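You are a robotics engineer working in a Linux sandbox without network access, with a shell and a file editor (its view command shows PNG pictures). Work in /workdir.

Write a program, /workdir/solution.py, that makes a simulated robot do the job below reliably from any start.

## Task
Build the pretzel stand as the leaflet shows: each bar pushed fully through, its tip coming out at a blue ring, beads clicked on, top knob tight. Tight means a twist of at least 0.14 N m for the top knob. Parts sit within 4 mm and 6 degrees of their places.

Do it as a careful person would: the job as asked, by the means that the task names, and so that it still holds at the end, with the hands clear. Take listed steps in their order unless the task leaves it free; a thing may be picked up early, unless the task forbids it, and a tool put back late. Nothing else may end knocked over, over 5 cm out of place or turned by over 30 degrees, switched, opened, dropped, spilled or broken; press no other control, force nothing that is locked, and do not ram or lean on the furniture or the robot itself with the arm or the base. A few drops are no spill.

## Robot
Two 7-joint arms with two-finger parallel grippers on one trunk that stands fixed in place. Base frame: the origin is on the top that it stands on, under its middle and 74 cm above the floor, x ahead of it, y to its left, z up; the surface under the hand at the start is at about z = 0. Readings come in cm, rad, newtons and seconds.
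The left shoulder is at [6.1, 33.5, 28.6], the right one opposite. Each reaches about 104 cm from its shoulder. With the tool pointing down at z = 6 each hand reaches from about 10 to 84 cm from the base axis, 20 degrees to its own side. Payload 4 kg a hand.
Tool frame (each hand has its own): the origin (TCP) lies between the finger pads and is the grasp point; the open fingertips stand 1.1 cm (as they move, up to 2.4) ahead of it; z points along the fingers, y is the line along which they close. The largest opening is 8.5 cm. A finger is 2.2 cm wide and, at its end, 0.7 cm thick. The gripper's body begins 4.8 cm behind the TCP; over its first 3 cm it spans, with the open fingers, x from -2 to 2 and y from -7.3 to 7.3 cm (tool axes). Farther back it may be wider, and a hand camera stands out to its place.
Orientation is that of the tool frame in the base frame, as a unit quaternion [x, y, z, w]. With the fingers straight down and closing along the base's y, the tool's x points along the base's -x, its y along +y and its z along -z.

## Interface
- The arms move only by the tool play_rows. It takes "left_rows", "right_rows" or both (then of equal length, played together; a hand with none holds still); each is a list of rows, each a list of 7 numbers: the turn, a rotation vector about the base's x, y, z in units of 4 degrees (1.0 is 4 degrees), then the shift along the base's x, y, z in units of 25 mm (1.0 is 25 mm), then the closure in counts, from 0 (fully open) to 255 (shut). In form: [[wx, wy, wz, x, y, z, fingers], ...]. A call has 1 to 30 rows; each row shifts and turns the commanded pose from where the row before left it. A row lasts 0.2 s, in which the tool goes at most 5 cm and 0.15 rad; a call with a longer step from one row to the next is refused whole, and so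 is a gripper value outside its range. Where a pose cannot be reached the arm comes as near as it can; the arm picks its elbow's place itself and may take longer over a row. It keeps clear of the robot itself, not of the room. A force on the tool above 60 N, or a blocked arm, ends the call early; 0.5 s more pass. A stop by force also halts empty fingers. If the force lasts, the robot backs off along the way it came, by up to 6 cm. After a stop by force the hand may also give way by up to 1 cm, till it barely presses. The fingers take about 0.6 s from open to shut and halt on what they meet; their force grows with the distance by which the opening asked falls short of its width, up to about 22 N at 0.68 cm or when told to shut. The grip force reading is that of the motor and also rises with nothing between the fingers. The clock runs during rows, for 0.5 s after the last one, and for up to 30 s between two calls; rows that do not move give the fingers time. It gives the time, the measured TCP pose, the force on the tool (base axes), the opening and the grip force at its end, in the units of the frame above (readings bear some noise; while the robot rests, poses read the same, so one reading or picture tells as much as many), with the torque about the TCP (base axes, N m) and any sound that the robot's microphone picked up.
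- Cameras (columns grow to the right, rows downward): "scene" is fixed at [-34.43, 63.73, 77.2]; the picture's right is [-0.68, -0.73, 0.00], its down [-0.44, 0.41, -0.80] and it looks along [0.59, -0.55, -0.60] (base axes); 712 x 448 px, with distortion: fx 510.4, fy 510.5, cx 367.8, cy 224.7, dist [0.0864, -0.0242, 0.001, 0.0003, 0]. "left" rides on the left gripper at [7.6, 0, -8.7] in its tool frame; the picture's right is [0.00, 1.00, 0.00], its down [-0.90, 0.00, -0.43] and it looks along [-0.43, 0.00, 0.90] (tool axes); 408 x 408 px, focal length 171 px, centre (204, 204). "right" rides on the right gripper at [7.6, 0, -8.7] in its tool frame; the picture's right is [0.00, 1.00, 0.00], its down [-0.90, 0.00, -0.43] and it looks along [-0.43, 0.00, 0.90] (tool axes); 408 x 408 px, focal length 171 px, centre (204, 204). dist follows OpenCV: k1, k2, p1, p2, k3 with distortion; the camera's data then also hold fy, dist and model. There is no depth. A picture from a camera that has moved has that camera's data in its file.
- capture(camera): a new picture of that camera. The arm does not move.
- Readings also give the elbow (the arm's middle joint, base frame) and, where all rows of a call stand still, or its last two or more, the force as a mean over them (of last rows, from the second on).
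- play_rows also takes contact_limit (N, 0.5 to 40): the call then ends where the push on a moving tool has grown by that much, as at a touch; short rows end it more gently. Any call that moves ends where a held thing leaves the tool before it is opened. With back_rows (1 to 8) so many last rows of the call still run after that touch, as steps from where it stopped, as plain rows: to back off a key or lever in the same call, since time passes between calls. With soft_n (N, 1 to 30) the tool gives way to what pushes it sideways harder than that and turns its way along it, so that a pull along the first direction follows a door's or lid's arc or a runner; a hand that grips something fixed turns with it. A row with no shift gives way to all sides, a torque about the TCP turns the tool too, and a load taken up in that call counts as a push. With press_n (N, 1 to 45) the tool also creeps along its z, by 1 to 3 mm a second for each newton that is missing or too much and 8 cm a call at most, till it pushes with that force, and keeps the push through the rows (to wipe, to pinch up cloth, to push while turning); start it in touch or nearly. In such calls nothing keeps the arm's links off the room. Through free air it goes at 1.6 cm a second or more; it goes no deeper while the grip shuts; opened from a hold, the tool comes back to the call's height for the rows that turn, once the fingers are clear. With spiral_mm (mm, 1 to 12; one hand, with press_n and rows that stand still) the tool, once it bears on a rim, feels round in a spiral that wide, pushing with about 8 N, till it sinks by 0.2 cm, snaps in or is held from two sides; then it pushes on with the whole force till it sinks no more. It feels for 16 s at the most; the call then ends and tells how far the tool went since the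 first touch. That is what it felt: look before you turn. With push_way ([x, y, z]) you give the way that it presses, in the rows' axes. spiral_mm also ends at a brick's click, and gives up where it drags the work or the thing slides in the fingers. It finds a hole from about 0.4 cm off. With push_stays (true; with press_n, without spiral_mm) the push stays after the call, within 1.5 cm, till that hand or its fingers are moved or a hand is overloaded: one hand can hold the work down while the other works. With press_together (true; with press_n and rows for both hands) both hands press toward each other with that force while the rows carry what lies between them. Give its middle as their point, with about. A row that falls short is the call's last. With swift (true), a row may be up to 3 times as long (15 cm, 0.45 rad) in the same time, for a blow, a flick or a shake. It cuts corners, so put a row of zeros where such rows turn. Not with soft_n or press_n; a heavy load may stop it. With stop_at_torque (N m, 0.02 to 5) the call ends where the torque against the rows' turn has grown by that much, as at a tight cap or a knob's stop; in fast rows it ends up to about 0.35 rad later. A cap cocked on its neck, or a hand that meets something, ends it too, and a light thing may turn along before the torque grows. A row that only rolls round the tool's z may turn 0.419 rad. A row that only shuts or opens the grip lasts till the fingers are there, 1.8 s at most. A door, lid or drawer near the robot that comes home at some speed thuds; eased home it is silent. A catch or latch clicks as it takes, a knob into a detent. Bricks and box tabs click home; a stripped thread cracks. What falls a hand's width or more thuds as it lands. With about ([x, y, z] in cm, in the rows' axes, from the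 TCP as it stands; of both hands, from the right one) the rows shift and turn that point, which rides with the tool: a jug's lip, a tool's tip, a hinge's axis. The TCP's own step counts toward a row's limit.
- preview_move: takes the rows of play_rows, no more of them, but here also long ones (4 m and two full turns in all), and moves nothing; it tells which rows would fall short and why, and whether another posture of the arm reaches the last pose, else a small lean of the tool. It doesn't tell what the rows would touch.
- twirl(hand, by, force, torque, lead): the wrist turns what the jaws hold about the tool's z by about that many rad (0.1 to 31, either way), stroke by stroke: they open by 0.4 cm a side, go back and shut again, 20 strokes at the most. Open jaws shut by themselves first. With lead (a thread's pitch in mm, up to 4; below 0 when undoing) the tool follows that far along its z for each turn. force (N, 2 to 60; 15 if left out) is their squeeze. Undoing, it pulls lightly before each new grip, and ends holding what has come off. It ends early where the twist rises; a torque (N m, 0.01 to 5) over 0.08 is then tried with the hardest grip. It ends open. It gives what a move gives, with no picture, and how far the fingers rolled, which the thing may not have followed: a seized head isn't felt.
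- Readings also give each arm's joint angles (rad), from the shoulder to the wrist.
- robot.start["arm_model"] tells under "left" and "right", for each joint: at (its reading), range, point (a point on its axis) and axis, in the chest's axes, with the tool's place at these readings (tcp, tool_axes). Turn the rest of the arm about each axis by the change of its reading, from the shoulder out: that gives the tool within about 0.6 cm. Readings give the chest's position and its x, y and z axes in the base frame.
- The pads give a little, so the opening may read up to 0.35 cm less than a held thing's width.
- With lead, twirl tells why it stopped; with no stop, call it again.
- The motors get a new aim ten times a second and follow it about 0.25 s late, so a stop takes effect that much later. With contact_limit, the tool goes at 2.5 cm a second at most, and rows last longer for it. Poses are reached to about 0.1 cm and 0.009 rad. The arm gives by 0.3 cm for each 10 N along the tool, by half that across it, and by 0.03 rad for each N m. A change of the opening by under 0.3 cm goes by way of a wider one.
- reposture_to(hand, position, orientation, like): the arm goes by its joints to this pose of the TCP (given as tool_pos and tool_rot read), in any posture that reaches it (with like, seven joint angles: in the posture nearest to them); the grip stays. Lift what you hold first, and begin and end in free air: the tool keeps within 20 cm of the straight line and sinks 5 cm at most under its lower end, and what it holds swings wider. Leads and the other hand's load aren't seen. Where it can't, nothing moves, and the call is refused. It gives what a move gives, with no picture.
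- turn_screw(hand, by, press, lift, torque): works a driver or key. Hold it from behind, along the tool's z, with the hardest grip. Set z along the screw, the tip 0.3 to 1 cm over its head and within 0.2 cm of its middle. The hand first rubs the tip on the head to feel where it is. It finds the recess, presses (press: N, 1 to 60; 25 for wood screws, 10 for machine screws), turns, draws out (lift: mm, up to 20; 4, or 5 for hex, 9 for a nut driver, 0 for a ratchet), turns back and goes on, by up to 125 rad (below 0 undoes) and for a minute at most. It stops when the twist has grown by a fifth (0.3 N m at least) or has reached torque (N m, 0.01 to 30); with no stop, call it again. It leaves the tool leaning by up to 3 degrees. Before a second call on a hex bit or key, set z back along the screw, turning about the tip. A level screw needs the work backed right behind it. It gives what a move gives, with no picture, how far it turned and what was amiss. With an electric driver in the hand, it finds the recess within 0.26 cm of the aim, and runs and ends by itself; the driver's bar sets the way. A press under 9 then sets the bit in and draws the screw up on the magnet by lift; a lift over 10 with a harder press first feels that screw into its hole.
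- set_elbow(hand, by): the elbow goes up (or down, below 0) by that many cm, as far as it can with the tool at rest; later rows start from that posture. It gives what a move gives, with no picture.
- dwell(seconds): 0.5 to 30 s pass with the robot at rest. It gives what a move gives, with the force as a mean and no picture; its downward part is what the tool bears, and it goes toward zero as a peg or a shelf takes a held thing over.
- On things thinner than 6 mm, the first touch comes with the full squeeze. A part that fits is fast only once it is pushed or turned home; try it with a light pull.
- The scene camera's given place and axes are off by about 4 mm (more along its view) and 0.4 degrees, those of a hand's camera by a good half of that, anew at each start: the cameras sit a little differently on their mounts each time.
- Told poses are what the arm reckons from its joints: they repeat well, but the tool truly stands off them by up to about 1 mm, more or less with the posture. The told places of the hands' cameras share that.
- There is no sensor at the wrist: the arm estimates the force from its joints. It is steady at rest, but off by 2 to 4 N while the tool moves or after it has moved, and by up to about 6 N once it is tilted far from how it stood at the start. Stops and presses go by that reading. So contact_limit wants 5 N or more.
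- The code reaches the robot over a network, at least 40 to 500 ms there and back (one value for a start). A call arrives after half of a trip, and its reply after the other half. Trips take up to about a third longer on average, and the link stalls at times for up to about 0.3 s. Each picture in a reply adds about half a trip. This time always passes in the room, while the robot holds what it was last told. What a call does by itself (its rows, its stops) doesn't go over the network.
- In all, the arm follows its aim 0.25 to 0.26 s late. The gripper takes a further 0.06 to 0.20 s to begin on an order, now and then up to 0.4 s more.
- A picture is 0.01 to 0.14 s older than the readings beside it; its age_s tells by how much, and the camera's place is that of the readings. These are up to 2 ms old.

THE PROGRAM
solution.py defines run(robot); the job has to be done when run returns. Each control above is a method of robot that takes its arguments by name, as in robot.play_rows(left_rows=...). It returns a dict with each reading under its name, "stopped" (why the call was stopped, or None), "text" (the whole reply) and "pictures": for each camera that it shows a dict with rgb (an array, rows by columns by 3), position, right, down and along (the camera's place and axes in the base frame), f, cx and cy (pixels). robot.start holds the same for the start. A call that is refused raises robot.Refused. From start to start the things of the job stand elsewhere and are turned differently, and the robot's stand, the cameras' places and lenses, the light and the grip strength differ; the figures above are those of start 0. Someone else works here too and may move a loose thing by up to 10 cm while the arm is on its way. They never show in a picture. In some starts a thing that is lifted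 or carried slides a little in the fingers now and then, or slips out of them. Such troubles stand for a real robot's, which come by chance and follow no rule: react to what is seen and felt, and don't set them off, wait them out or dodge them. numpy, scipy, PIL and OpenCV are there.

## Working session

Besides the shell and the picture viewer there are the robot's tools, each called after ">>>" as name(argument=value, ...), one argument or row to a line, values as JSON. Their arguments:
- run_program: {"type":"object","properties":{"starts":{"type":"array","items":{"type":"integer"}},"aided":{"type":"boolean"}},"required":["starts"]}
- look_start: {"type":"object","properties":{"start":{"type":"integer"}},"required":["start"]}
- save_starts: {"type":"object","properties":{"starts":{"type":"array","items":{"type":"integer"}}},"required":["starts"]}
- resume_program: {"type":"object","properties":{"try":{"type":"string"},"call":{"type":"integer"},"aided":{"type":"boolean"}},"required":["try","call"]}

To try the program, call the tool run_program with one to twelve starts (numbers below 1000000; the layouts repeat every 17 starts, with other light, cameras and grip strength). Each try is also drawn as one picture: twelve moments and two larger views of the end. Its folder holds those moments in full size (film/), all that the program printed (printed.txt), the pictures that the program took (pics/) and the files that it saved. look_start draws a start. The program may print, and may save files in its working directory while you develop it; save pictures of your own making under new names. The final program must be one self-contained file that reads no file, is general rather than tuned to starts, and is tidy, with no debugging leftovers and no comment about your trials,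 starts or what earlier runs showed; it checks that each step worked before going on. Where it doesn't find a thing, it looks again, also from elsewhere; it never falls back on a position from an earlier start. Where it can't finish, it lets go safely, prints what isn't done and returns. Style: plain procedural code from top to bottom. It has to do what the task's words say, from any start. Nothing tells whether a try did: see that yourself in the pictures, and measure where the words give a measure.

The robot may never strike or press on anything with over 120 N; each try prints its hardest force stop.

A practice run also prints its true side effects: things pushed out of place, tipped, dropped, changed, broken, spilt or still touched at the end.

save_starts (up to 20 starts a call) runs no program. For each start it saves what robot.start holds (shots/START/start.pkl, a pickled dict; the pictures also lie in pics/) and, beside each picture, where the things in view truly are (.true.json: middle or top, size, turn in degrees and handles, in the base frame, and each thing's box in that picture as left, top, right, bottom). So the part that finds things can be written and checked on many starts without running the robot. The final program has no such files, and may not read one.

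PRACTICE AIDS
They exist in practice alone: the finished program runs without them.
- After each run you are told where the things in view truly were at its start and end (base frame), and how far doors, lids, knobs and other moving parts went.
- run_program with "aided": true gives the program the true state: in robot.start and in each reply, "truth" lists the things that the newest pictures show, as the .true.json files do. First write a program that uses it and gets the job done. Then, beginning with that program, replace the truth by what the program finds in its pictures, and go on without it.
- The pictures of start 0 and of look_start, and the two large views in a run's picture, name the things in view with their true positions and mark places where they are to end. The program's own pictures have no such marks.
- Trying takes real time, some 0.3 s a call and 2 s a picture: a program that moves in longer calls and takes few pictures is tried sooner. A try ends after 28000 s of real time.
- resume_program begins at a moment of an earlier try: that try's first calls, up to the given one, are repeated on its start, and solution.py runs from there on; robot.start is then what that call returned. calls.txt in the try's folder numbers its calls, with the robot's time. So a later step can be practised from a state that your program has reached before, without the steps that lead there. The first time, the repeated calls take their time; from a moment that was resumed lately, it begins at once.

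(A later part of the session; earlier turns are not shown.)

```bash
                  variants=[np.eye(4), shift(0, 0, 1.9) @ turn(X, 180)]),
    "knob": Record(colour="warm", rests=[shift(0, 0, 1.8)], headings=[0], least=0.45,
                   doubt=[1, 1, 0.05, 0, 0, 0], width=3.4, opening=5.2, hand="right", variants=[np.eye(4)]),
    "bead": Record(colour="blue", rests=[shift(0, 0, 1.05), shift(0, 0, 4.1)], headings=[0], least=0.3,
                   doubt=[1, 1, 0.05, 0, 0, 0], width=2.25, opening=4.0, hand="right", variants=[np.eye(4)]),
}
SEATS = [("post", np.eye(4)),
         *[(kind, entry(k) @ shift(0, 0, depth)) for k in range(4) for kind, depth in (("bar", 0), ("bead", 11.5))],
         ("knob", shift(0, 0, 26.8))]
STAND_DOUBT = [0.3, 0.3, 0.1, 0.7, 0.7, 2]
LOOKOUTS = [((36, 20), (36, -20)), ((14, 10), (24, -45)), ((36, 50), (52, -25))]


def new_thing(kind, pose):
    return Record(kind=kind, shape=SHAPES[kind], balls=BALLS[kind], pose=pose, match=0, upright=False)


def copy(thing, **changes):
    return Record(**{**vars(thing), **changes})


def loose(kind):
    return [thing for thing in state.things if thing.kind == kind and thing is not state.stand and thing not in state.seated]


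def neighbours(thing):
    """What else may stand in the way of seeing this thing."""
    return [near for near in state.things if near is not thing
            and (near is state.stand or np.linalg.norm(near.pose[:2, 3] - thing.pose[:2, 3]) < 25)]


def footprint(kind, pose, corner=CELLS[0, 0], size=CELLS.shape[:2], margin=0.0):
    """The cells that a part covers when seen from straight above."""
    mask = np.zeros(size, np.uint8)
    for part in SHAPES[kind]:
        cells = (apply(pose, part.corners) - corner)[:, 1::-1] / CELL
        cv2.fillConvexPoly(mask, cv2.convexHull(np.round(cells * 16).astype(np.int32)), 1, shift=4)
    return cv2.distanceTransform(1 - mask, cv2.DIST_L2, 3) * CELL <= margin


def likely_poses(kind, layers, taken):
    """Resting poses in which this kind of part fills its outline with its colour and has none around it, best first."""
    about = KINDS[kind]
    half = int(abs(apply(about.rests[0], np.vstack([part.corners for part in SHAPES[kind]]))[:, :2]).max() / CELL) + 8
    best, which, poses = np.zeros(taken.shape, np.float32), np.zeros(taken.shape, int), []
    for rest in about.rests:
        share = np.nan_to_num(layers(rest[2, 3])[about.colour], nan=0.2) * ~taken
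        for pose in (turn(Z, a) @ rest for a in about.headings):
            body, rim, ring = (footprint(kind, pose, -half * CELL, (2 * half + 1,) * 2, margin) for margin in (0, 0.5, 1.4))
            score = cv2.filter2D(share, -1, (body / body.sum() - (ring & ~rim) / (ring & ~rim).sum()).astype(np.float32))
            which[score > best], best = len(poses), np.maximum(best, score)
            poses.append(pose)
    while (best * ~taken).max() > 0.35:
        cell = np.unravel_index((best * ~taken).argmax(), best.shape)
        pose = shift(CELLS[cell]) @ poses[which[cell]]
        best[footprint(kind, pose, margin=0.6)] = 0
        yield pose


def best_fit(thing, poses, views, doubt, others=()):
    """Of a thing's fits from several first guesses, the one that the pictures confirm best."""
    trials = [copy(thing, pose=pose) for pose in poses]
    for trial in trials:
        fit(views, {trial: doubt}, others)
    return max(trials, key=lambda trial: trial.match)


def find_parts(kind, count, views, layers, taken):
    """Adds to the known things up to count parts of this kind, lying on cells that are not yet taken."""
    about = KINDS[kind]
    for pose in islice(likely_poses(kind, layers, taken), count + 3 if count else 0):
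        guess = new_thing(kind, pose)
        thing = best_fit(guess, [pose @ variant for variant in about.variants], views, about.doubt, neighbours(guess))
        if thing.match > about.least:
            state.things.append(thing)
            taken |= footprint(kind, thing.pose, margin=0.8)
        if len(loose(kind)) == count:
            break
    return loose(kind)


def find_stand(views):
    """Finds the post in the foot, and those parts of the step in hand that sit at their places already."""
    known = state.stand or new_thing("post", state.foot.pose)
    base = frame(state.foot.pose[:3, 3], Z, known.pose[:3, 0])
    stand = best_fit(known, [base @ turn(Z, a) for a in range(0, 360, 45)], views, [0.3, 0.3, 0.05, 0.3, 0.3, 15], [state.foot])
    if stand.match < 0.5:
        return
    state.stand = stand
    state.things.append(stand)
    state.secured = max(state.secured, 1)
    for kind, seat in SEATS[state.secured:state.secured + 2]:
        seat = state.seated[0].pose @ shift(0, 0, 11.5) if state.seated else stand.pose @ seat
        depths = range(-9, 1) if kind == "bar" else (0, 0.6)
        part = best_fit(new_thing(kind, seat), [seat @ shift(0, 0, d) for d in depths], views, [0.1, 0.1, 0.5, 1, 1, 0], state.things)
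        if part.match < 0.55:
            break
        state.seated.append(part)
        state.things.append(part)


def find_things(views):
    """Makes out the room and all parts anew. Tells whether none is missing."""
    before, layers = state.things, cache(partial(shares, views))
    find_room(layers(0))
    find_leaflet(layers(0))
    taken = (outside(state.table, CELLS) > 0) | (outside(state.leaflet, CELLS) < 0)
    state.things, state.seated = [], []
    if find_parts("foot", 1, views, layers, taken):
        state.foot, = state.things
        if state.stand or not find_parts("post", 1, views, layers, taken):
            find_stand(views)
    if not loose("post") and state.stand not in state.things:
        state.things += [thing for thing in before if thing is state.stand]
        return False
    if state.stand:
        views = [copy(view, cover=view.cover.copy()) for view in views]
        for view, thing in product(views, [state.stand, *state.seated]):
            cover(view, [apply(thing.pose, part.corners) for part in thing.shape if part.facing is None])
        layers = cache(partial(shares, views))
    due = [kind for kind, _ in SEATS[state.secured + len(state.seated):]]
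    found = [len(find_parts(kind, due.count(kind), views, layers, taken)) == due.count(kind) for kind in ("bar", "knob", "bead")]
    for thing in state.things:
        thing.upright = not state.troubles or any(old.upright and np.linalg.norm(old.pose[:3, 3] - thing.pose[:3, 3]) < 0.6 for old in before)
    cells = CELLS[::4, ::4][((layers(1.05)["warm"] > 0.6) & ~taken)[::4, ::4]]
    state.clutter = np.column_stack([cells + 0.4 * Z, np.full(len(cells), 0.7)])
    return all(found)


def look_round(hand, spot):
    """Pictures all round from over this spot or near it, between which only the wrist rolls."""
    park(other(hand))
    steps = [[x, y, 0] for x in range(-18, 19, 6) for y in range(-18, 19, 6)]
    option = go(hand, [Record(cost=np.linalg.norm(step) / 2, way=way,
                              course=[frame(np.add(spot, step), -Z, level(a + way * b)) for b in range(0, 289, 36)])
                       for step in steps for way in (1, -1) for a in range(0, 360, 30)])
    views = [look(hand)]
    for _ in range(4):
        play(hand, [[0, 0, option.way * 6, 0, 0, 0]] * 3)
        views.append(look(hand))
    return views


def calibrate(hand):
    """Finds how the camera sits on the hand, by rolling it close over the foot and the post."""
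    post, = loose("post")
    views = look_round(hand, [*(state.foot.pose[:2, 3] + apply(post.pose, [0, 0, 11.4])[:2]) / 2, 14])
    doubts = {copy(thing): KINDS[thing.kind].doubt for thing in state.things if thing is not post}
    doubts[copy(post)] = [0, 1, 1, 3, 0, 0]
    fit(views, {**doubts, state.mount[hand]: [0.3] * 6}, reaches=(8, 8, 6, 4, 3, 2, 2, 1.5, 1.5))
    if max(thing.match for thing in doubts if thing.kind in ("foot", "post")) < 0.7:
        state.mount[hand].pose = np.eye(4)
        raise Trouble(f"the {hand} camera could not be checked against the parts")
    state.mount[hand].known = True


def survey():
    """Looks over the table, from further places as long as a part is missing."""
    views = []
    for spots in LOOKOUTS:
        for hand, spot in zip(HANDS, spots):
            views += look_round(hand, [*spot, HIGH])
        complete = find_things(views)
        unknown = [hand for hand in HANDS[::-1] if not state.mount[hand].known]
        if unknown and loose("post"):
            for hand in unknown:
                calibrate(hand)
            complete = find_things(views)
        if complete:
            break
    if not loose("post") and state.stand not in state.things:
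        raise Trouble("the foot or the post is not to be seen")
'''
open('see.py','w').write(s)
E
cat > job.py <<'E'


# ---------------------------------------------------------------- looking closely

def watch(hand, target, azimuths, elevations=(20, 35), ranges=(19, 23)):
    """A picture of the target from the first of these directions that the hand can take."""
    open_to(hand, 8.5)
    options = []
    for (i, azimuth), (j, elevation), (k, distance), (m, up) in product(*map(enumerate, (azimuths, elevations, ranges, (Z, -Z)))):
        out = (turn(Z, azimuth) @ turn(Y, -elevation))[:3, 0]
        camera = frame(target + distance * out, -out, np.cross(up, out)) @ turn(X, -14)
        options.append(Record(cost=0.2 * i + 0.4 * j + 0.3 * k + 0.2 * m, course=[camera @ inverse(MOUNT)]))
    go(hand, options)
    return look(hand)


def confirm(views, doubts):
    """Fits things anew to fresh pictures. The first picture's arm sets the frame; another arm may differ a little."""
    views = [view if view.hand == views[0].hand else copy(view, mount=copy(view.mount)) for view in views]
    mounts = {view.mount: [0.15, 0.15, 0.15, 0.1, 0.1, 0.1] for view in views if view.hand != views[0].hand}
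    others = {near: None for thing in doubts for near in neighbours(thing)}
    fit(views, {**doubts, **mounts}, others)
    if min(thing.match for thing in doubts) < 0.7:
        wider = {thing: np.multiply(doubt, 3) for thing, doubt in doubts.items()}
        fit(views, {**wider, **mounts}, others, reaches=(18, 14, 10, 7, 5, 3, 2, 1.5, 1.5))
    for hand, load in state.load.items():
        if load in doubts:
            load.in_hand = inverse(tool(hand)) @ load.pose
    for thing in doubts:
        if thing.match < 0.45:
            raise Trouble(f"the {thing.kind} is not where it was expected")


def examine(thing):
    """Finds out from three sides which way up a bead or the knob lies."""
    hand = min(HANDS, key=lambda hand: np.linalg.norm(thing.pose[:2, 3] - state.arms[hand]["point"][0][:2]) - 25 * (hand == "right"))
    park(other(hand))
    views = []
    for azimuth in (0, 120, 240):
        try:
            views.append(watch(hand, thing.pose[:3, 3], azimuth + np.array([0, 25, -25, 50, -50]), (40, 60), (15, 18, 22)))
        except Trouble:
            continue
    place = shift(thing.pose[:3, 3])
    poses = [place, place @ turn(X, 180)] + [place @ turn(Z, a) @ turn(Y, 100) for a in range(0, 360, 30)]
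    found = best_fit(thing, poses, views, [0.4, 0.4, 0.4, 12, 12, 0], neighbours(thing))
    if found.match < 0.5:
        raise Trouble(f"the {thing.kind} is not where it was expected")
    thing.upright = found.pose[2, 2] > 0.85
    thing.pose = shift(found.pose[:3, 3]) if thing.upright else found.pose


# ---------------------------------------------------------------- picking up and putting down

def grip(at, lean, back, flip=0):
    """The tool's pose on a part: it comes from the part's x side, leans toward its z and aims at this point of its axis."""
    return shift(0, 0, at) @ frame([0, 0, 0], -X, Z) @ turn(Y, lean) @ shift(0, 0, -back) @ turn(Z, flip)


WORK_GRIPS = {"post": grip(9, -45, 1.84, 180), "bar": grip(-2.5, 45, 1.7), "bead": grip(0.74, -45, 1.28), "knob": grip(0, -90, 0.9)}
SLIDES = {"post": [0.2, 0.1, 0.3, 0.7, 2, 1], "bar": [0.2, 0.1, 0.3, 1, 2, 0], "bead": [0.15, 0.05, 0.15, 0, 0, 0], "knob": [0.2, 0.1, 0.2, 0, 0, 0]}


def off_table(pose, width):
    """The tool's pose, raised if need be so that the fingertips stay off the table."""
    tips = apply(pose, box((-1.1, 1.1), (-width / 2 - 0.7, width / 2 + 0.7), (fingertip(width),)))
    return shift(0, 0, max(0, 0.2 - tips[:, 2].min())) @ pose


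def grasps(kind, pose, grips):
    """Options for taking a part with these grips, from each side of it that is open to a hand."""
    if kind == "post":
        sides = [(0, turn(Z, a)) for a in range(0, 360, 90) if (pose @ turn(Z, a))[2, 0] > 0.6]
    elif kind == "bar" or abs(pose[2, 2]) < 0.85:
        top = turn(Z, heading(pose[2, :2]))
        sides = [(abs(a) / 12, top @ turn(Z, a)) for a in ((0, 20, -20, 35, -35) if kind == "bar" else (0,))]
    else:
        sides = [(0, turn(Z, a)) for a in range(0, 360, 20)]
    options = []
    for (cost, side), (k, hold) in product(sides, enumerate(grips)):
        goal = off_table(pose @ side @ hold, KINDS[kind].width)
        options.append(Record(cost=cost + 0.3 * k, side=side, grip=hold, pose=pose, course=[goal @ shift(0, 0, -6), goal, shift(0, 0, 6) @ goal]))
    return options


def can_pick(hand, thing, grips):
    return bool(rank(hand, grasps(thing.kind, thing.pose, grips), [thing], [other(hand)], KINDS[thing.kind].opening))


def pick(hand, thing, grips):
    """Takes a part up, after a fresh look at it."""
    about = KINDS[thing.kind]
    options = grasps(thing.kind, thing.pose, grips)
    if not rank(hand, options, [thing], opening=about.opening):
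        park(other(hand))
    open_to(hand, about.opening)
    option = go(hand, options, touched=[thing])
    doubt = {"post": [0.1, 0.5, 0.5, 2, 0.5, 0], "bar": [0.2, 0.5, 0.5, 2, 0.5, 0]}.get(thing.kind, [0.5, 0.5, 0.05, 0, 0, 0])
    side = copy(thing, pose=thing.pose @ option.side) if thing.kind == "post" else thing
    if thing.kind == "post":
        doubt[:2], doubt[3:5] = abs(option.side[:2, :2]) @ doubt[:2], abs(option.side[:2, :2]) @ doubt[3:5]
    else:
        thing.pose = thing.pose @ option.side
        doubt = doubt if thing.kind == "bar" or thing.upright else [0.1, 0.5, 0.5, 0, 0, 0]
    confirm([look(hand)], {thing: doubt})
    goal = off_table(thing.pose @ (option.side if thing.kind == "post" else np.eye(4)) @ option.grip, about.width)
    move(hand, goal @ shift(0, 0, -2.5))
    settle(hand, goal)
    shut_on(hand, about.width)
    thing.width, thing.in_hand, thing.rested = read(hand, "opening"), inverse(tool(hand)) @ thing.pose, thing.pose
    state.load[hand] = thing
    glide(hand, 6 * Z, limit=None)
    confirm([look(hand)], {thing: SLIDES[thing.kind]})


def carried(hand, pose):
    """The tool's pose that brings its load to this pose."""
    return pose @ inverse(state.load[hand].in_hand)


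def from_path(balls, start, end):
    """How far these balls are, along the table, from the straight path between two points."""
    way = (end - start)[:2]
    along = np.clip((balls[:, :2] - start[:2]) @ way / max(way @ way, 1e-6), 0, 1)
    return np.linalg.norm(balls[:, :2] - start[:2] - np.outer(along, way), axis=1) - balls[:, 3]


def free_places(thing, hand):
    """Poses on the bare table, out of the stand's way, from which the part can be taken for its job."""
    about = KINDS[thing.kind]
    if thing.kind == "post":
        rest = about.rests[0] @ turn(Z, -90 * round(heading(thing.rested[2, :2]) / 90))
    else:
        rest = shift(-1, 0, 0.9) @ turn(Y, 2) @ LYING if thing.kind == "bar" else about.rests[0]
    balls = np.vstack([obstacles(hand, [other(hand)]), shoulders()])
    start, end = state.foot.pose[:3, 3], (state.site or state.foot).pose[:3, 3]
    wanted = np.array([32, 15 if about.hand == "left" else -15, 0]) + state.random.normal(0, 5 * state.variety, 3)
    spots = sorted(CELLS[::10, ::10].reshape(-1, 3), key=lambda spot: np.linalg.norm(spot - wanted))
    for spot, a in product(spots, range(0, 360, 30) if len(about.headings) > 1 else [0]):
        pose = shift(spot) @ turn(Z, a) @ rest
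        body = placed(pose, thing.balls)
        if (max(outside(state.table, body[:, :3])) < -8 and min(outside(state.leaflet, body[:, :3])) > 5
                and from_path(body, start, end).min() > 13 and distances(body[None, :, :3], body[:, 3], balls).min() > 3
                and rank(about.hand, grasps(thing.kind, pose, [WORK_GRIPS[thing.kind]])[::3], [thing], [thing, other(about.hand)], about.opening)):
            yield pose


def put_down(hand):
    """Lays the load on a free place; a bead or the knob is turned toward standing upright as far as the grip allows."""
    thing = state.load[hand]
    round_part = thing.kind in ("bead", "knob")
    tilt = max(0, np.degrees(np.arccos(np.clip(inverse(thing.in_hand)[2, 2], -1, 1) * -1)) - 48) if round_part else 0
    options = []
    for k, place in enumerate(islice(free_places(thing, hand), 8)):
        for a in range(0, 360, 30) if round_part else [0]:
            pose = place @ turn(Z, a) @ turn(Y, -tilt)
            goal = off_table(carried(hand, pose), thing.width)
            options.append(Record(cost=0.2 * k, pose=pose, course=[shift(0, 0, 5) @ goal, goal, goal @ shift(0, 0, -5)]))
    if not options:
        raise Trouble(f"there is no free place for the {thing.kind}")
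    if not rank(hand, options):
        park(other(hand))
    option = go(hand, options)
    confirm([look(hand)], {thing: SLIDES[thing.kind]})
    glide(hand, *gap(tool(hand), off_table(carried(hand, option.pose), thing.width)), pace=0.5, limit=7)
    open_to(hand, KINDS[thing.kind].opening)
    withdraw(hand, 5)
    thing.pose = shift(*thing.pose[:2, 3], option.pose[2, 3]) @ frame([0, 0, 0], option.pose[:3, 2], option.pose[:3, 0])
    thing.upright = thing.upright and thing.pose[2, 2] > 0.99


def shift_aside(thing):
    """Brings a part to a handier place, with whichever hand and grip can get at it."""
    if thing.kind in ("post", "bar"):
        at, back = (11.5, 1.5) if thing.kind == "post" else (-2.5, 1.7)
        grips = [grip(at, lean, back, flip) for lean in (0, 25, -25, 45, -45) for flip in (0, 180)]
    elif thing.upright:
        grips = [grip(0, -90, 1.6), grip(0.74, -45, 1.28)]
    else:
        tilt = np.degrees(np.arccos(np.clip(thing.pose[2, 2], -1, 1)))
        grips = [grip(0, tilt - lean - 90, KINDS[thing.kind].width / -2 + 2.95, flip) for lean in (45, 30, 10, -20) for flip in (0, 180)]
    hand = KINDS[thing.kind].hand
    hands = [hand for hand in (hand, other(hand)) if can_pick(hand, thing, grips)]
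    if not hands:
        raise Trouble(f"no hand can get at the {thing.kind}")
    pick(hands[0], thing, grips)
    put_down(hands[0])


def make_ready(kind):
    """A part of this kind that lies so that its hand can take it for the job; one is shifted if there is none."""
    for _ in range(5):
        parts = sorted(loose(kind), key=lambda thing: (not thing.upright, np.linalg.norm(thing.pose[:2, 3] - state.foot.pose[:2, 3])))
        if not parts:
            raise Trouble(f"no {kind} is to be seen")
        for thing in parts:
            if kind in ("bead", "knob") and not thing.upright:
                examine(thing)
            if (thing.upright or kind in ("post", "bar")) and can_pick(KINDS[kind].hand, thing, [WORK_GRIPS[kind]]):
                return thing
        shift_aside(parts[state.troubles % len(parts)])
    raise Trouble(f"the {kind} could not be brought within reach")


def fetch(thing):
    pick(KINDS[thing.kind].hand, thing, [WORK_GRIPS[thing.kind]])


# ---------------------------------------------------------------- the post

def set_post():
    """Stands the post in the foot's socket."""
    post, foot = make_ready("post"), state.foot
    park("left")
    fetch(post)
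    option = go("right", [Record(cost=0, side=turn(Z, a), course=[carried("right", foot.pose @ turn(Z, a) @ shift(0, 0, z)) for z in (7, 0)])
                          for a in range(0, 360, 90)], touched=[foot])
    foot.pose = foot.pose @ option.side
    across = heading(tool("right")[:3, 1])
    try:
        watch("left", apply(foot.pose, [0, 0, 5]), [across + side + a for a in (0, 20, -20, 40, -40) for side in (0, 180)], (20, 35), (22, 27))
        hands = HANDS[::-1]
    except Trouble:
        hands = ["right"]
    for offset in ([0, 0], [0, 0], [0.15, 0], [-0.15, 0], [0, 0.15], [0, -0.15]):
        for _ in range(2):
            confirm([look(hand) for hand in hands], {post: SLIDES["post"], foot: [0.3, 0.3, 0.05, 0, 0, 3]})
            settle("right", carried("right", foot.pose @ shift(offset, 3)))
        glide("right", -3.5 * Z, pace=0.3, limit=7)
        if post.pose[2, 3] < foot.pose[2, 3] + 0.8:
            break
        glide("right", 1.5 * Z, limit=None)
    else:
        raise Trouble("the post did not go into the foot")
    open_to("right", 5.5)
    withdraw("right")
    post.pose = foot.pose.copy()
    confirm([look(hand) for hand in hands], {post: [0.3, 0.3, 0.3, 1, 1, 2], foot: [0.3, 0.3, 0.05, 0, 0, 0]})
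    if post.pose[2, 3] > foot.pose[2, 3] + 0.35:
        raise Trouble("the post does not sit fully in the foot")
    state.stand, state.secured = post, 1


def holding(k):
    """The tool's pose on the post while bar k goes in: from the far side, a little above the hole."""
    return turn(Z, ENTRY_SIDES[k] + 180) @ grip(min(HOLE_HEIGHTS[k] + 2.2, 23.2), -45, 1.84, 180)


BACKING, PUSHING = grip(-10.75, 0, 1.2, 180), grip(13.65, 0, 1.2)


def steadying(lean, roll):
    return grip(-8.42, lean, 1.0, roll)


def standing(site, k):
    """The stand's pose at the site when hole k is being worked on."""
    return site.pose @ turn(Z, -ENTRY_SIDES[k])


def choose_site():
    """The place and heading for the stand at which both arms have room for all steps and the least is in the way."""
    start = state.foot.pose[:3, 3]
    small = loose("bead") + loose("knob")
    fixed = np.vstack([obstacles("left", [*small, state.foot, state.stand, "right"]), shoulders()])
    sites = []
    for spot in [start, *CELLS[::7, ::7].reshape(-1, 3) + 3 * Z]:
        if (spot[0] > 15 and outside(state.table, spot) < -16 and outside(state.leaflet, spot * [1, 1, 0]) > 12
                and (from_path(fixed, start, spot) > np.minimum(8.5, from_path(fixed, start, start) - 0.1)).all()):
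            in_way = [thing for thing in small if from_path(placed(thing.pose, thing.balls), start, spot)[0] < 8.3]
            crowding = sum(np.linalg.norm(thing.pose[:2, 3] - spot[:2]) < 12 for thing in small)
            cost = np.linalg.norm(spot[:2] - [37, 3]) / 6 + np.linalg.norm(spot - start) / 30 + 1.5 * len(in_way) + 0.4 * crowding
            sites += [Record(pose=frame(spot, Z, level(90 + a)), in_way=in_way, cost=cost + abs(a) / 12) for a in (0, 12, -12, 24, -24, 36, -36)]
    sites.sort(key=lambda site: site.cost)
    jobs = [("left", [steadying(80, 0) @ shift(0, 0, d) for d in (-5, 0)], 3)]
    for k in (0, 3):
        jobs += [("left", [shift(0, 0, d) @ WORK_GRIPS["bar"] for d in (-14, 0)], k), ("left", [BACKING], k), ("right", [PUSHING], k),
                 ("right", [turn(Z, a) @ shift(0, 0, 15) @ WORK_GRIPS["bead"] for a in (-45, 0, 45)], k),
                 ("right", [inverse(entry(k)) @ holding(k) @ shift(0, 0, d) for d in (-6, 0)], k)]
    for spare, first in product((2.0, 0.5), range(0, min(len(sites), 600), 30)):
        fitting = sites[first:first + 30]
        for hand, course, k in jobs:
            options = [Record(cost=0, site=site, course=standing(site, k) @ entry(k) @ np.array(course)) for site in fitting]
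            good = {option.site for option in rank(hand, options, absent=[*state.things, other(hand)], opening=4, spare=spare)} if options else ()
            fitting = [site for site in fitting if site in good]
        if fitting:
            return fitting[0]
    raise Trouble("there is no room to build the stand")


def slide_stand():
    """Slides the foot with the post to its site, after clearing the way."""
    state.site = choose_site()
    for thing in state.site.in_way:
        if not thing.upright:
            examine(thing)
        shift_aside(thing)
    way = (state.site.pose[:3, 3] - state.foot.pose[:3, 3]) * [1, 1, 0]
    if np.linalg.norm(way) < 1.5:
        return
    holds = [turn(Z, a) @ grip(4.7, lean, 1.84, 180) for lean in (-45, -35) for a in range(0, 360, 90)]
    options = [Record(cost=k // 4, grip=hold, course=[goal @ shift(0, 0, -6), *[shift(way * share) @ goal for share in (0, 0.3, 0.6, 1)],
                                                      shift(way) @ goal @ shift(0, 0, -6)])
               for k, hold in enumerate(holds) for goal in [state.stand.pose @ hold]]
    hand = "right" if rank("right", options, [state.stand, state.foot], ["left"], 5.5) else "left"
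    park(other(hand))
    open_to(hand, 5.5)
    option = go(hand, options, touched=[state.stand, state.foot])
    confirm([look(hand)], {state.foot: [0.3, 0.3, 0, 0, 0, 0]})
    state.stand.pose = frame(state.foot.pose[:3, 3], Z, state.stand.pose[:3, 0])
    settle(hand, state.stand.pose @ option.grip)
    shut_on(hand, 3.0)
    start = tool(hand)
    arrived = glide(hand, way + 0.03 * Z, pace=0.5, limit=18)
    for thing in (state.stand, state.foot):
        thing.pose = shift(gap(start, tool(hand))[0] * [1, 1, 0]) @ thing.pose
    open_to(hand, 5.5)
    withdraw(hand)
    if not arrived:
        raise Trouble("the stand met something as it slid")
    confirm([look(hand)], {state.foot: [0.3, 0.3, 0, 0, 0, 0]})
    state.stand.pose = frame(state.foot.pose[:3, 3], Z, state.stand.pose[:3, 0])


def turn_stand(k):
    """Turns the stand by the top of its post till the plain mouth of hole k faces the left arm."""
    stand = state.stand
    angle = (heading(standing(state.site, k)[:3, 0]) - heading(stand.pose[:3, 0]) + 180) % 360 - 180
    if abs(angle) < 6:
        return
    base = frame(stand.pose[:3, 3], Z, stand.pose[:3, 0])
    options = [Record(cost=abs(by) / 90, by=by, course=[base @ turn(Z, a) @ grip(24.5, -90, 8),
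                                                         *[base @ turn(Z, a + by * share) @ grip(24.5, -90, 0) for share in np.linspace(0, 1, 7)]])
               for by in (angle, angle - 360 * np.sign(angle)) for a in range(0, 360, 90)]
    park("left")
    open_to("right", 6.5)
    option = go("right", options, touched=[stand])
    move("right", option.course[1])
    shut_on("right", 3.2)
    start = tool("right")
    glide("right", [0, 0, 0], np.radians(option.by) * Z, limit=None)
    turned = turn(Z, heading(tool("right")[:3, 0]) - heading(start[:3, 0]))
    for thing in state.seated:
        thing.pose = base @ turned @ inverse(base) @ thing.pose
    stand.pose = base @ turned
    open_to("right", 6.5)
    withdraw("right", 8)


# ---------------------------------------------------------------- the bars and their beads

def side_view(k, depth):
    """A picture by the right hand from beside bar k, aimed at this depth along it."""
    hole = state.stand.pose @ entry(k)
    return watch("right", apply(hole, [0, 0, depth]), [heading(hole[:3, 2]) + side * a for a in (75, 60, 90, 45) for side in (1, -1)])


def hold_post(k):
    goal = state.stand.pose @ holding(k)
    open_to("right", 5.5)
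    go("right", [Record(cost=0, course=[goal @ shift(0, 0, -6), goal])], touched=[state.stand, *state.seated])
    settle("right", goal)
    shut_on("right", 3.0)


def set_bar(k):
    """Pushes a bar through hole k with the left hand, while the right one holds the post."""
    stand, bar = state.stand, make_ready("bar")
    fetch(bar)

    def before_hole(depth, rise=0):
        return carried("left", stand.pose @ entry(k) @ shift(rise, 0, depth))

    options = [Record(cost=0, course=[before_hole(depth) for depth in (-15, -7, 0)])]
    if not rank("left", options, [stand]):
        park("right")
    go("left", options, touched=[stand])
    side_view(k, -3)
    for _ in range(2):
        confirm([look("left"), look("right")], {bar: SLIDES["bar"], stand: STAND_DOUBT})
        settle("left", before_hole(-12.8))
    hold_post(k)
    for rise in (0, 0.15, -0.15, 0.3, -0.3):
        confirm([look("left")], {bar: [0.02, 0.1, 0.02, 1, 0.1, 0], stand: np.multiply([0.3, 0.3, 0, 0.3, 0.3, 1], 1)})
        settle("left", before_hole(-12.2, rise))
        way = (stand.pose @ entry(k))[:3, 2]
        if glide("left", 3.2 * way, pace=0.3, limit=7):
            break
        glide("left", -1.5 * way, limit=None)
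    else:
        raise Trouble("the bar did not go into its hole")
    glide("left", 8.7 * way, pace=0.5, limit=9)
    open_to("left", 3.5)
    withdraw("left")
    bar.pose = stand.pose @ entry(k) @ shift(0, 0, min(0, (inverse(stand.pose @ entry(k)) @ bar.pose)[2, 3]))
    state.seated = [bar]


def push_along(hand, bar, fingers, distance, limit):
    """Brings the side of the shut fingers against an end of a bar and pushes on by this distance, or till they meet limit N."""
    way = -np.sign(fingers[2, 3]) * Z
    open_to(hand, 0)
    option = go(hand, [Record(cost=abs(a) / 30, course=[bar @ turn(Z, a) @ shift(way * step) @ fingers for step in (-2, distance)])
                       for a in (0, 25, -25, 50, -50, 70, -70)], touched=[state.stand, *state.seated])
    settle(hand, option.course[0] @ shift(-1.2, 0, 0))
    return not glide(hand, *gap(tool(hand), option.course[1]), pace=0.15, limit=limit)


def set_bead(bar, bead):
    """Presses a bead onto the tip of a bar whose head is backed by the left hand."""
    fetch(bead)

    def before_tip(distance, roll=0, offset=(0, 0)):
        return carried("right", bar.pose @ shift(offset, 12.55 + distance) @ turn(Z, roll))

    go("right", [Record(cost=0, course=[before_tip(2.5, roll) for roll in (-45, -20, 0, 20, 45)] + [before_tip(-1.5)])], touched=[bar])
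    views = [look("right")]
    move("right", before_tip(2.5), None)
    move("right", before_tip(2.5, 45), None)
    views.append(look("right"))
    confirm(views, {bar: [0.3, 0.3, 0.3, 1.5, 1.5, 0]})
    move("right", before_tip(1.0), None)
    way = -bar.pose[:3, 2]
    for offset in ([0, 0], [0.25, 0], [-0.25, 0], [0, 0.25], [0, -0.25], [0.5, 0], [-0.5, 0]):
        confirm([look("right")], {bead: SLIDES["bead"]})
        settle("right", before_tip(0.5, 0, offset))
        glide("right", 2.2 * way, pace=0.15, limit=6)
        if state.snapped or (inverse(bar.pose) @ bead.pose)[2, 3] < 12.55 - 0.6:
            break
        glide("right", -1.2 * way, limit=None)
    else:
        raise Trouble("the bead did not go onto the bar")
    if not state.snapped:
        glide("right", 0.9 * way, pace=0.15, limit=10)
    glide("right", -0.5 * way, pace=0.25, limit=None)
    open_to("right", 4)
    withdraw("right")
    bead.pose = bar.pose @ shift(0, 0, 11.5)
    state.seated.append(bead)


def secure(parts):
    """From now on these parts count as one body with the stand."""
    for thing in parts:
        seat = inverse(state.stand.pose) @ thing.pose
        state.stand.shape = state.stand.shape + [piece(part.colour, apply(seat, part.corners)) for part in thing.shape if part.facing is None]
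        state.stand.balls = np.vstack([state.stand.balls, placed(seat, thing.balls)])
        state.things.remove(thing)
    state.secured += len(parts)
    state.seated, state.snapped = [], False


def build_level(k):
    """Bar k goes through the post and its bead is clicked on."""
    if len(state.seated) < 2:
        state.snapped = False
        bead = make_ready("bead")
    turn_stand(k)
    if state.seated:
        confirm([side_view(k, 0)], {state.stand: STAND_DOUBT, state.seated[0]: [0.3, 0.3, 0.5, 2, 2, 0]})
        hold_post(k)
    else:
        set_bar(k)
    bar, hole = state.seated[0], state.stand.pose @ entry(k)
    short = -(inverse(hole) @ bar.pose)[2, 3]
    push_along("left", hole @ shift(0, 0, -short), BACKING, short + 0.8, 6)
    glide("left", -0.2 * hole[:3, 2], limit=None)
    bar.pose = hole
    open_to("right", 5.5)
    withdraw("right")
    if len(state.seated) < 2:
        set_bead(bar, bead)
    bead = state.seated[1]
    if not state.snapped:
        push_along("right", bar.pose, PUSHING, 1.2, 20)
        glide("right", 2.5 * hole[:3, 2], limit=None)
    glide("left", 0.15 * hole[:3, 2], limit=None)
    glide("left", -2.5 * hole[:3, 2], limit=None)
    park("left")
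    bead.pose = bar.pose @ shift(0, 0, 11.5)
    confirm([side_view(k, 1.5)], {state.stand: STAND_DOUBT, bar: [0.1, 0.1, 0.4, 1.5, 1.5, 0], bead: [0.2, 0.2, 0.4, 0, 0, 0]})
    if (inverse(bar.pose) @ bead.pose)[2, 3] > 11.5 + (0.4 if state.snapped else 0.12):
        raise Trouble("the bead has not clicked home")
    secure([bar, bead])


# ---------------------------------------------------------------- the knob

def screw_on_knob():
    """Screws the knob tight while the left hand keeps the stand from turning by the head of the top bar."""
    stand = state.stand
    knob = state.seated[0] if state.seated else make_ready("knob")
    turn_stand(3)
    park("left")
    if not state.seated:
        fetch(knob)
    else:
        open_to("right", 5.2)
    bar = stand.pose @ entry(3)
    top = frame(apply(stand.pose, [0, 0, 27.6]), Z, bar[:3, 2])
    go("right", [Record(cost=abs(np.cos(np.radians(a))), course=[top @ turn(Z, a) @ shift(0, 0, z) @ WORK_GRIPS["knob"] for z in (4, 0)])
                 for a in range(0, 360, 30)], touched=[stand, knob])
    open_to("left", 4.5)
    option = go("left", [Record(cost=abs(lean - 80) / 20 + abs(roll) / 90, grip=hold, course=[bar @ hold @ shift(0, 0, -5), bar @ hold])
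                         for lean in (80, 90, 65) for roll in (0, 180) for hold in [steadying(lean, roll)]], touched=[stand])
    confirm([look("left"), look("right")], {stand: STAND_DOUBT})
    settle("left", stand.pose @ entry(3) @ option.grip)
    shut_on("left", 2.3)
    for _ in range(2):
        confirm([look("right"), look("left")], {stand: STAND_DOUBT, knob: SLIDES["knob"]})
        top = frame(apply(stand.pose, [0, 0, 26.8]), Z, -tool("right")[:3, 0])
        settle("right", knob.pose @ inverse(shift(0, 0, 0)) if False else
               shift(knob.pose[:3, 3] - top[:3, 3]) @ top @ WORK_GRIPS["knob"] if state.seated else carried("right", top @ shift(0, 0, 1.5)))
    if not state.seated:
        glide("right", -1.5 * Z, pace=0.15, limit=5)
        state.load["right"], state.seated = None, [knob]
    for _ in range(6):
        reply = call("twirl", hand="right", by=12, force=20, torque=0.25, lead=1.0)
        if reply["stopped"]:
            break
    state.closure["right"] = None
    open_to("right", 5.5)
    withdraw("right")
    knob.pose = stand.pose @ SEATS[-1][1]
    confirm([look("left"), look("right")], {stand: STAND_DOUBT, knob: [0.2, 0.2, 0.4, 0, 0, 0]})
    open_to("left", 4.5)
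    withdraw("left")
    if "torque asked for" not in str(reply["stopped"]) or (inverse(stand.pose) @ knob.pose)[2, 3] > 26.8 + 0.3:
        raise Trouble("the knob is not tight on the post")
    secure([knob])


# ---------------------------------------------------------------- the whole job

def begin(robot):
    state.robot, state.reading = robot, robot.start
    state.arms, state.chest = robot.start["arm_model"], np.array(robot.start["chest position"])
    state.closure = {hand: 0 for hand in HANDS}
    state.load = {hand: None for hand in HANDS}
    state.mount = {hand: Record(pose=np.eye(4), shape=None, known=False) for hand in HANDS}
    state.things, state.seated, state.clutter = [], [], np.zeros((0, 4))
    state.stand = state.site = None
    state.secured = state.troubles = state.variety = 0
    state.snapped = False
    state.table_tone = {}
    state.leaflet = np.array([plane(-X, 25 * X), plane(Z, 28 * Z)])
    state.random = np.random.default_rng(0)


def let_go():
    """Frees both hands: loads are laid down, holds are opened."""
    for hand in HANDS:
        if not state.load[hand]:
            if read(hand, "opening") > 0.5:
                open_to(hand, min(8.5, read(hand, "opening") + 2))
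            if clearance(hand, read(hand, "joint angles")[None], obstacles(hand), read(hand, "opening")) < 1:
                withdraw(hand)
    for hand in HANDS:
        if state.load[hand]:
            put_down(hand)


def build():
    if not state.stand:
        set_post()
    if state.secured == 1 and not state.seated:
        slide_stand()
    for k in range(4):
        if state.secured == 1 + 2 * k:
            build_level(k)
    if state.secured < len(SEATS):
        screw_on_knob()
    for hand in HANDS:
        park(hand)


def run(robot):
    begin(robot)
    for hand in HANDS:
        glide(hand, (HIGH - tool(hand)[2, 3]) * Z, limit=None)
    find_room(shares([look(hand) for hand in HANDS], 0))
    while state.troubles < 12:
        try:
            let_go()
            survey()
            build()
            print("The pretzel stand is built.")
            return
        except Trouble as trouble:
            print(f"Trouble: {trouble}.")
            state.troubles += 1
            state.variety = 0.5
E
cat > dbg.py <<'E'


# ---- debugging hooks (practice only)
import pickle, time, sys, traceback
np.set_printoptions(precision=2,suppress=True,linewidth=200)
DBG=Record(n=0,t0=time.time(),maxtrouble=99)
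def log(*a): print(DBG.n,*a,file=open('log.txt','a'))
def who(k=2):
    f=sys._getframe(k); out=[]
    while f and len(out)<3:
        n=f.f_code.co_name
        if n not in('call','play','<genexpr>','<listcomp>','travel','wrapped','<module>','run'): out.append(n)
        f=f.f_back
    return '<'.join(out)
_call=call
def call(name,**kw):
    try: r=_call(name,**kw)
    except state.robot.Refused as e:
        DBG.n+=1; log('REFUSED',name,e,{k:np.round(v,2).tolist() if isinstance(v,list) else v for k,v in kw.items() if 'rows' not in k}); raise
    DBG.n+=1
    ex={k:v for k,v in r.items() if not (k.startswith(('left','right','chest','pictures')) or k in('t','text','truth','taken')) and v}
    h=kw.get('hand') or ('left' if 'left_rows' in kw else 'right')
    if name!='capture':
        print(DBG.n,who(),h[0],r['t'],r[h+'_tool_pos'],'F',r[h+'_force'],'T',r[h+'_torque'],'op',r[h+'_opening'],'q',np.round(r[h+'_joint angles'],2).tolist(),{k:v for k,v in kw.items() if k not in('left_rows','right_rows','hand','position','orientation','like')} or '',ex or '',file=open('calls.log','a'))
    if ex: log('  !',who(),h[0],'F',r.get(h+'_force'),str(ex)[:130])
    return r
_look=look
def look(hand):
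    v=_look(hand); v.n=DBG.n
    d=dict(vars(v)); d['rgb']=v.rgb.astype(np.uint8); d['cover']=v.cover.astype(np.float16); d['mount']=vars(v.mount).copy(); d['reading']={k:x for k,x in state.reading.items() if k not in('pictures','text')}
    d['cover']=cv2.imencode('.png',np.minimum(v.cover*50,60000).astype(np.uint16))[1]
    pickle.dump(d,open(f'v{v.n:04d}.pkl','wb')); return v
class Pk(pickle.Pickler):
    def reducer_override(self,o):
        if isinstance(o,Record): return (__import__('argparse').Namespace,(),vars(o))
        return NotImplemented
def dump(o,name):
    with open(name,'wb') as f: Pk(f).dump(o)
def snapshot(): return {k:v for k,v in vars(state).items() if k not in('robot','reading','arms')}
_confirm=confirm
def confirm(views,doubts):
    old={t:t.pose.copy() for t in doubts}
    dump(dict(views=[v.n for v in views],doubts=list(doubts.items()),things=state.things,stand=state.stand),f'c{DBG.n:04d}.pkl')
    try: _confirm(views,doubts)
    finally:
        o=''
        for t in doubts:
            d=inverse(old[t])@t.pose; o+=f" | {t.kind} m{t.match:.2f} {t.pose[:3,3]} d{d[:3,3]} r{np.round(np.degrees(Rotation.from_matrix(d[:3,:3]).as_rotvec()),1)}"
        log('  confirm',who().split('<')[0],[v.n for v in views],o)
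def staged(name,save=False):
    f=globals()[name]
    def wrapped(*a,**k):
        if save: dump(snapshot(),f'state{DBG.n:04d}.pkl')
        log('==' if save else '-',name,*[getattr(x,'kind',x) for x in a if isinstance(x,(int,str,Record))],'t',state.reading['t'],'cpu',round(time.process_time()),'real',round(time.time()-DBG.t0))
        try: return f(*a,**k)
        except Trouble as e:
            if not hasattr(e,'told'): e.told=1; log('TROUBLE',e,[x.name+':'+str(x.lineno) for x in traceback.extract_tb(e.__traceback__) if x.name!='wrapped'][-4:])
            raise
    globals()[name]=wrapped
for _n in ('survey','set_post','slide_stand','build_level','screw_on_knob','let_go'): staged(_n,True)
for _n in ('set_bar','set_bead','turn_stand','push_along','shift_aside','examine','put_down','secure'): staged(_n)
_find_things=find_things
def find_things(views):
    r=_find_things(views); log('  found',r,' '.join(f"{t.kind}{np.round(t.pose[:3,3],1).tolist()}m{t.match:.2f}".replace(' ','')+('S' if t is state.stand or t in state.seated else '' if t.upright else '?') for t in state.things),'clutter',len(state.clutter)); return r
_choose_site=choose_site
def choose_site():
    s=_choose_site(); log('  site',s.pose[:2,3],round(heading(s.pose[:3,0])),[t.kind for t in s.in_way]); return s
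def revive(o,memo):
    import argparse
    if id(o) in memo: return memo[id(o)]
    if isinstance(o,argparse.Namespace):
        r=memo[id(o)]=Record(); vars(r).update({k:revive(v,memo) for k,v in vars(o).items()}); return r
    if isinstance(o,(list,tuple)): return type(o)(revive(x,memo) for x in o)
    if isinstance(o,dict): return {k:revive(v,memo) for k,v in o.items()}
    return o
def load_state(robot,blob):
    import base64,zlib
    begin(robot); vars(state).update(revive(pickle.loads(zlib.decompress(base64.b64decode(blob[1]))),{})); DBG.n=blob[0]
E
python3 - <<'E'
s=open('/workdir/tmp/off.py').read()
s=s.replace("exec(open('/workdir/see.py').read())","exec(open('/workdir/see.py').read()); exec(open('/workdir/job.py').read())")
i=s.index('def lv(p)'); j=s.index('def zoom(')
s=s[:i]+'''import argparse,types
def revive(o,memo):
    if id(o) in memo: return memo[id(o)]
    if isinstance(o,(argparse.Namespace,types.SimpleNamespace)):
        r=memo[id(o)]=Record(); vars(r).update({k:revive(v,memo) for k,v in vars(o).items()}); return r
    if isinstance(o,(list,tuple)): return type(o)(revive(x,memo) for x in o)
    if isinstance(o,dict): return {k:revive(v,memo) for k,v in o.items()}
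    return o
def unp(p): return revive(pickle.load(open(p,'rb')),{})
def lv(p):
    v=Record(**unp(p))
    if isinstance(v.mount,dict): v.mount=Record(**v.mount); v.cover=cv2.imdecode(v.cover,-1).astype(np.float32)/50
    v.rgb=v.rgb.astype(np.float32); v.cover=v.cover.astype(np.float32); v.pose=v.base@v.mount.pose; return v
'''+s[j:]
s=s.replace("for e in measure(v,things,1.5):","for e in measure(v,things,[o for o in others if o not in things],1.5):").replace("lines=(),things=()):","lines=(),things=(),others=()):")
open('/workdir/tmp/off.py','w').write(s)
E
./mk.sh core.py arm.py see.py job.py dbg.py; wc -l solution.py
```

```text
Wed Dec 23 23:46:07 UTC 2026
built
1540 solution.py
```

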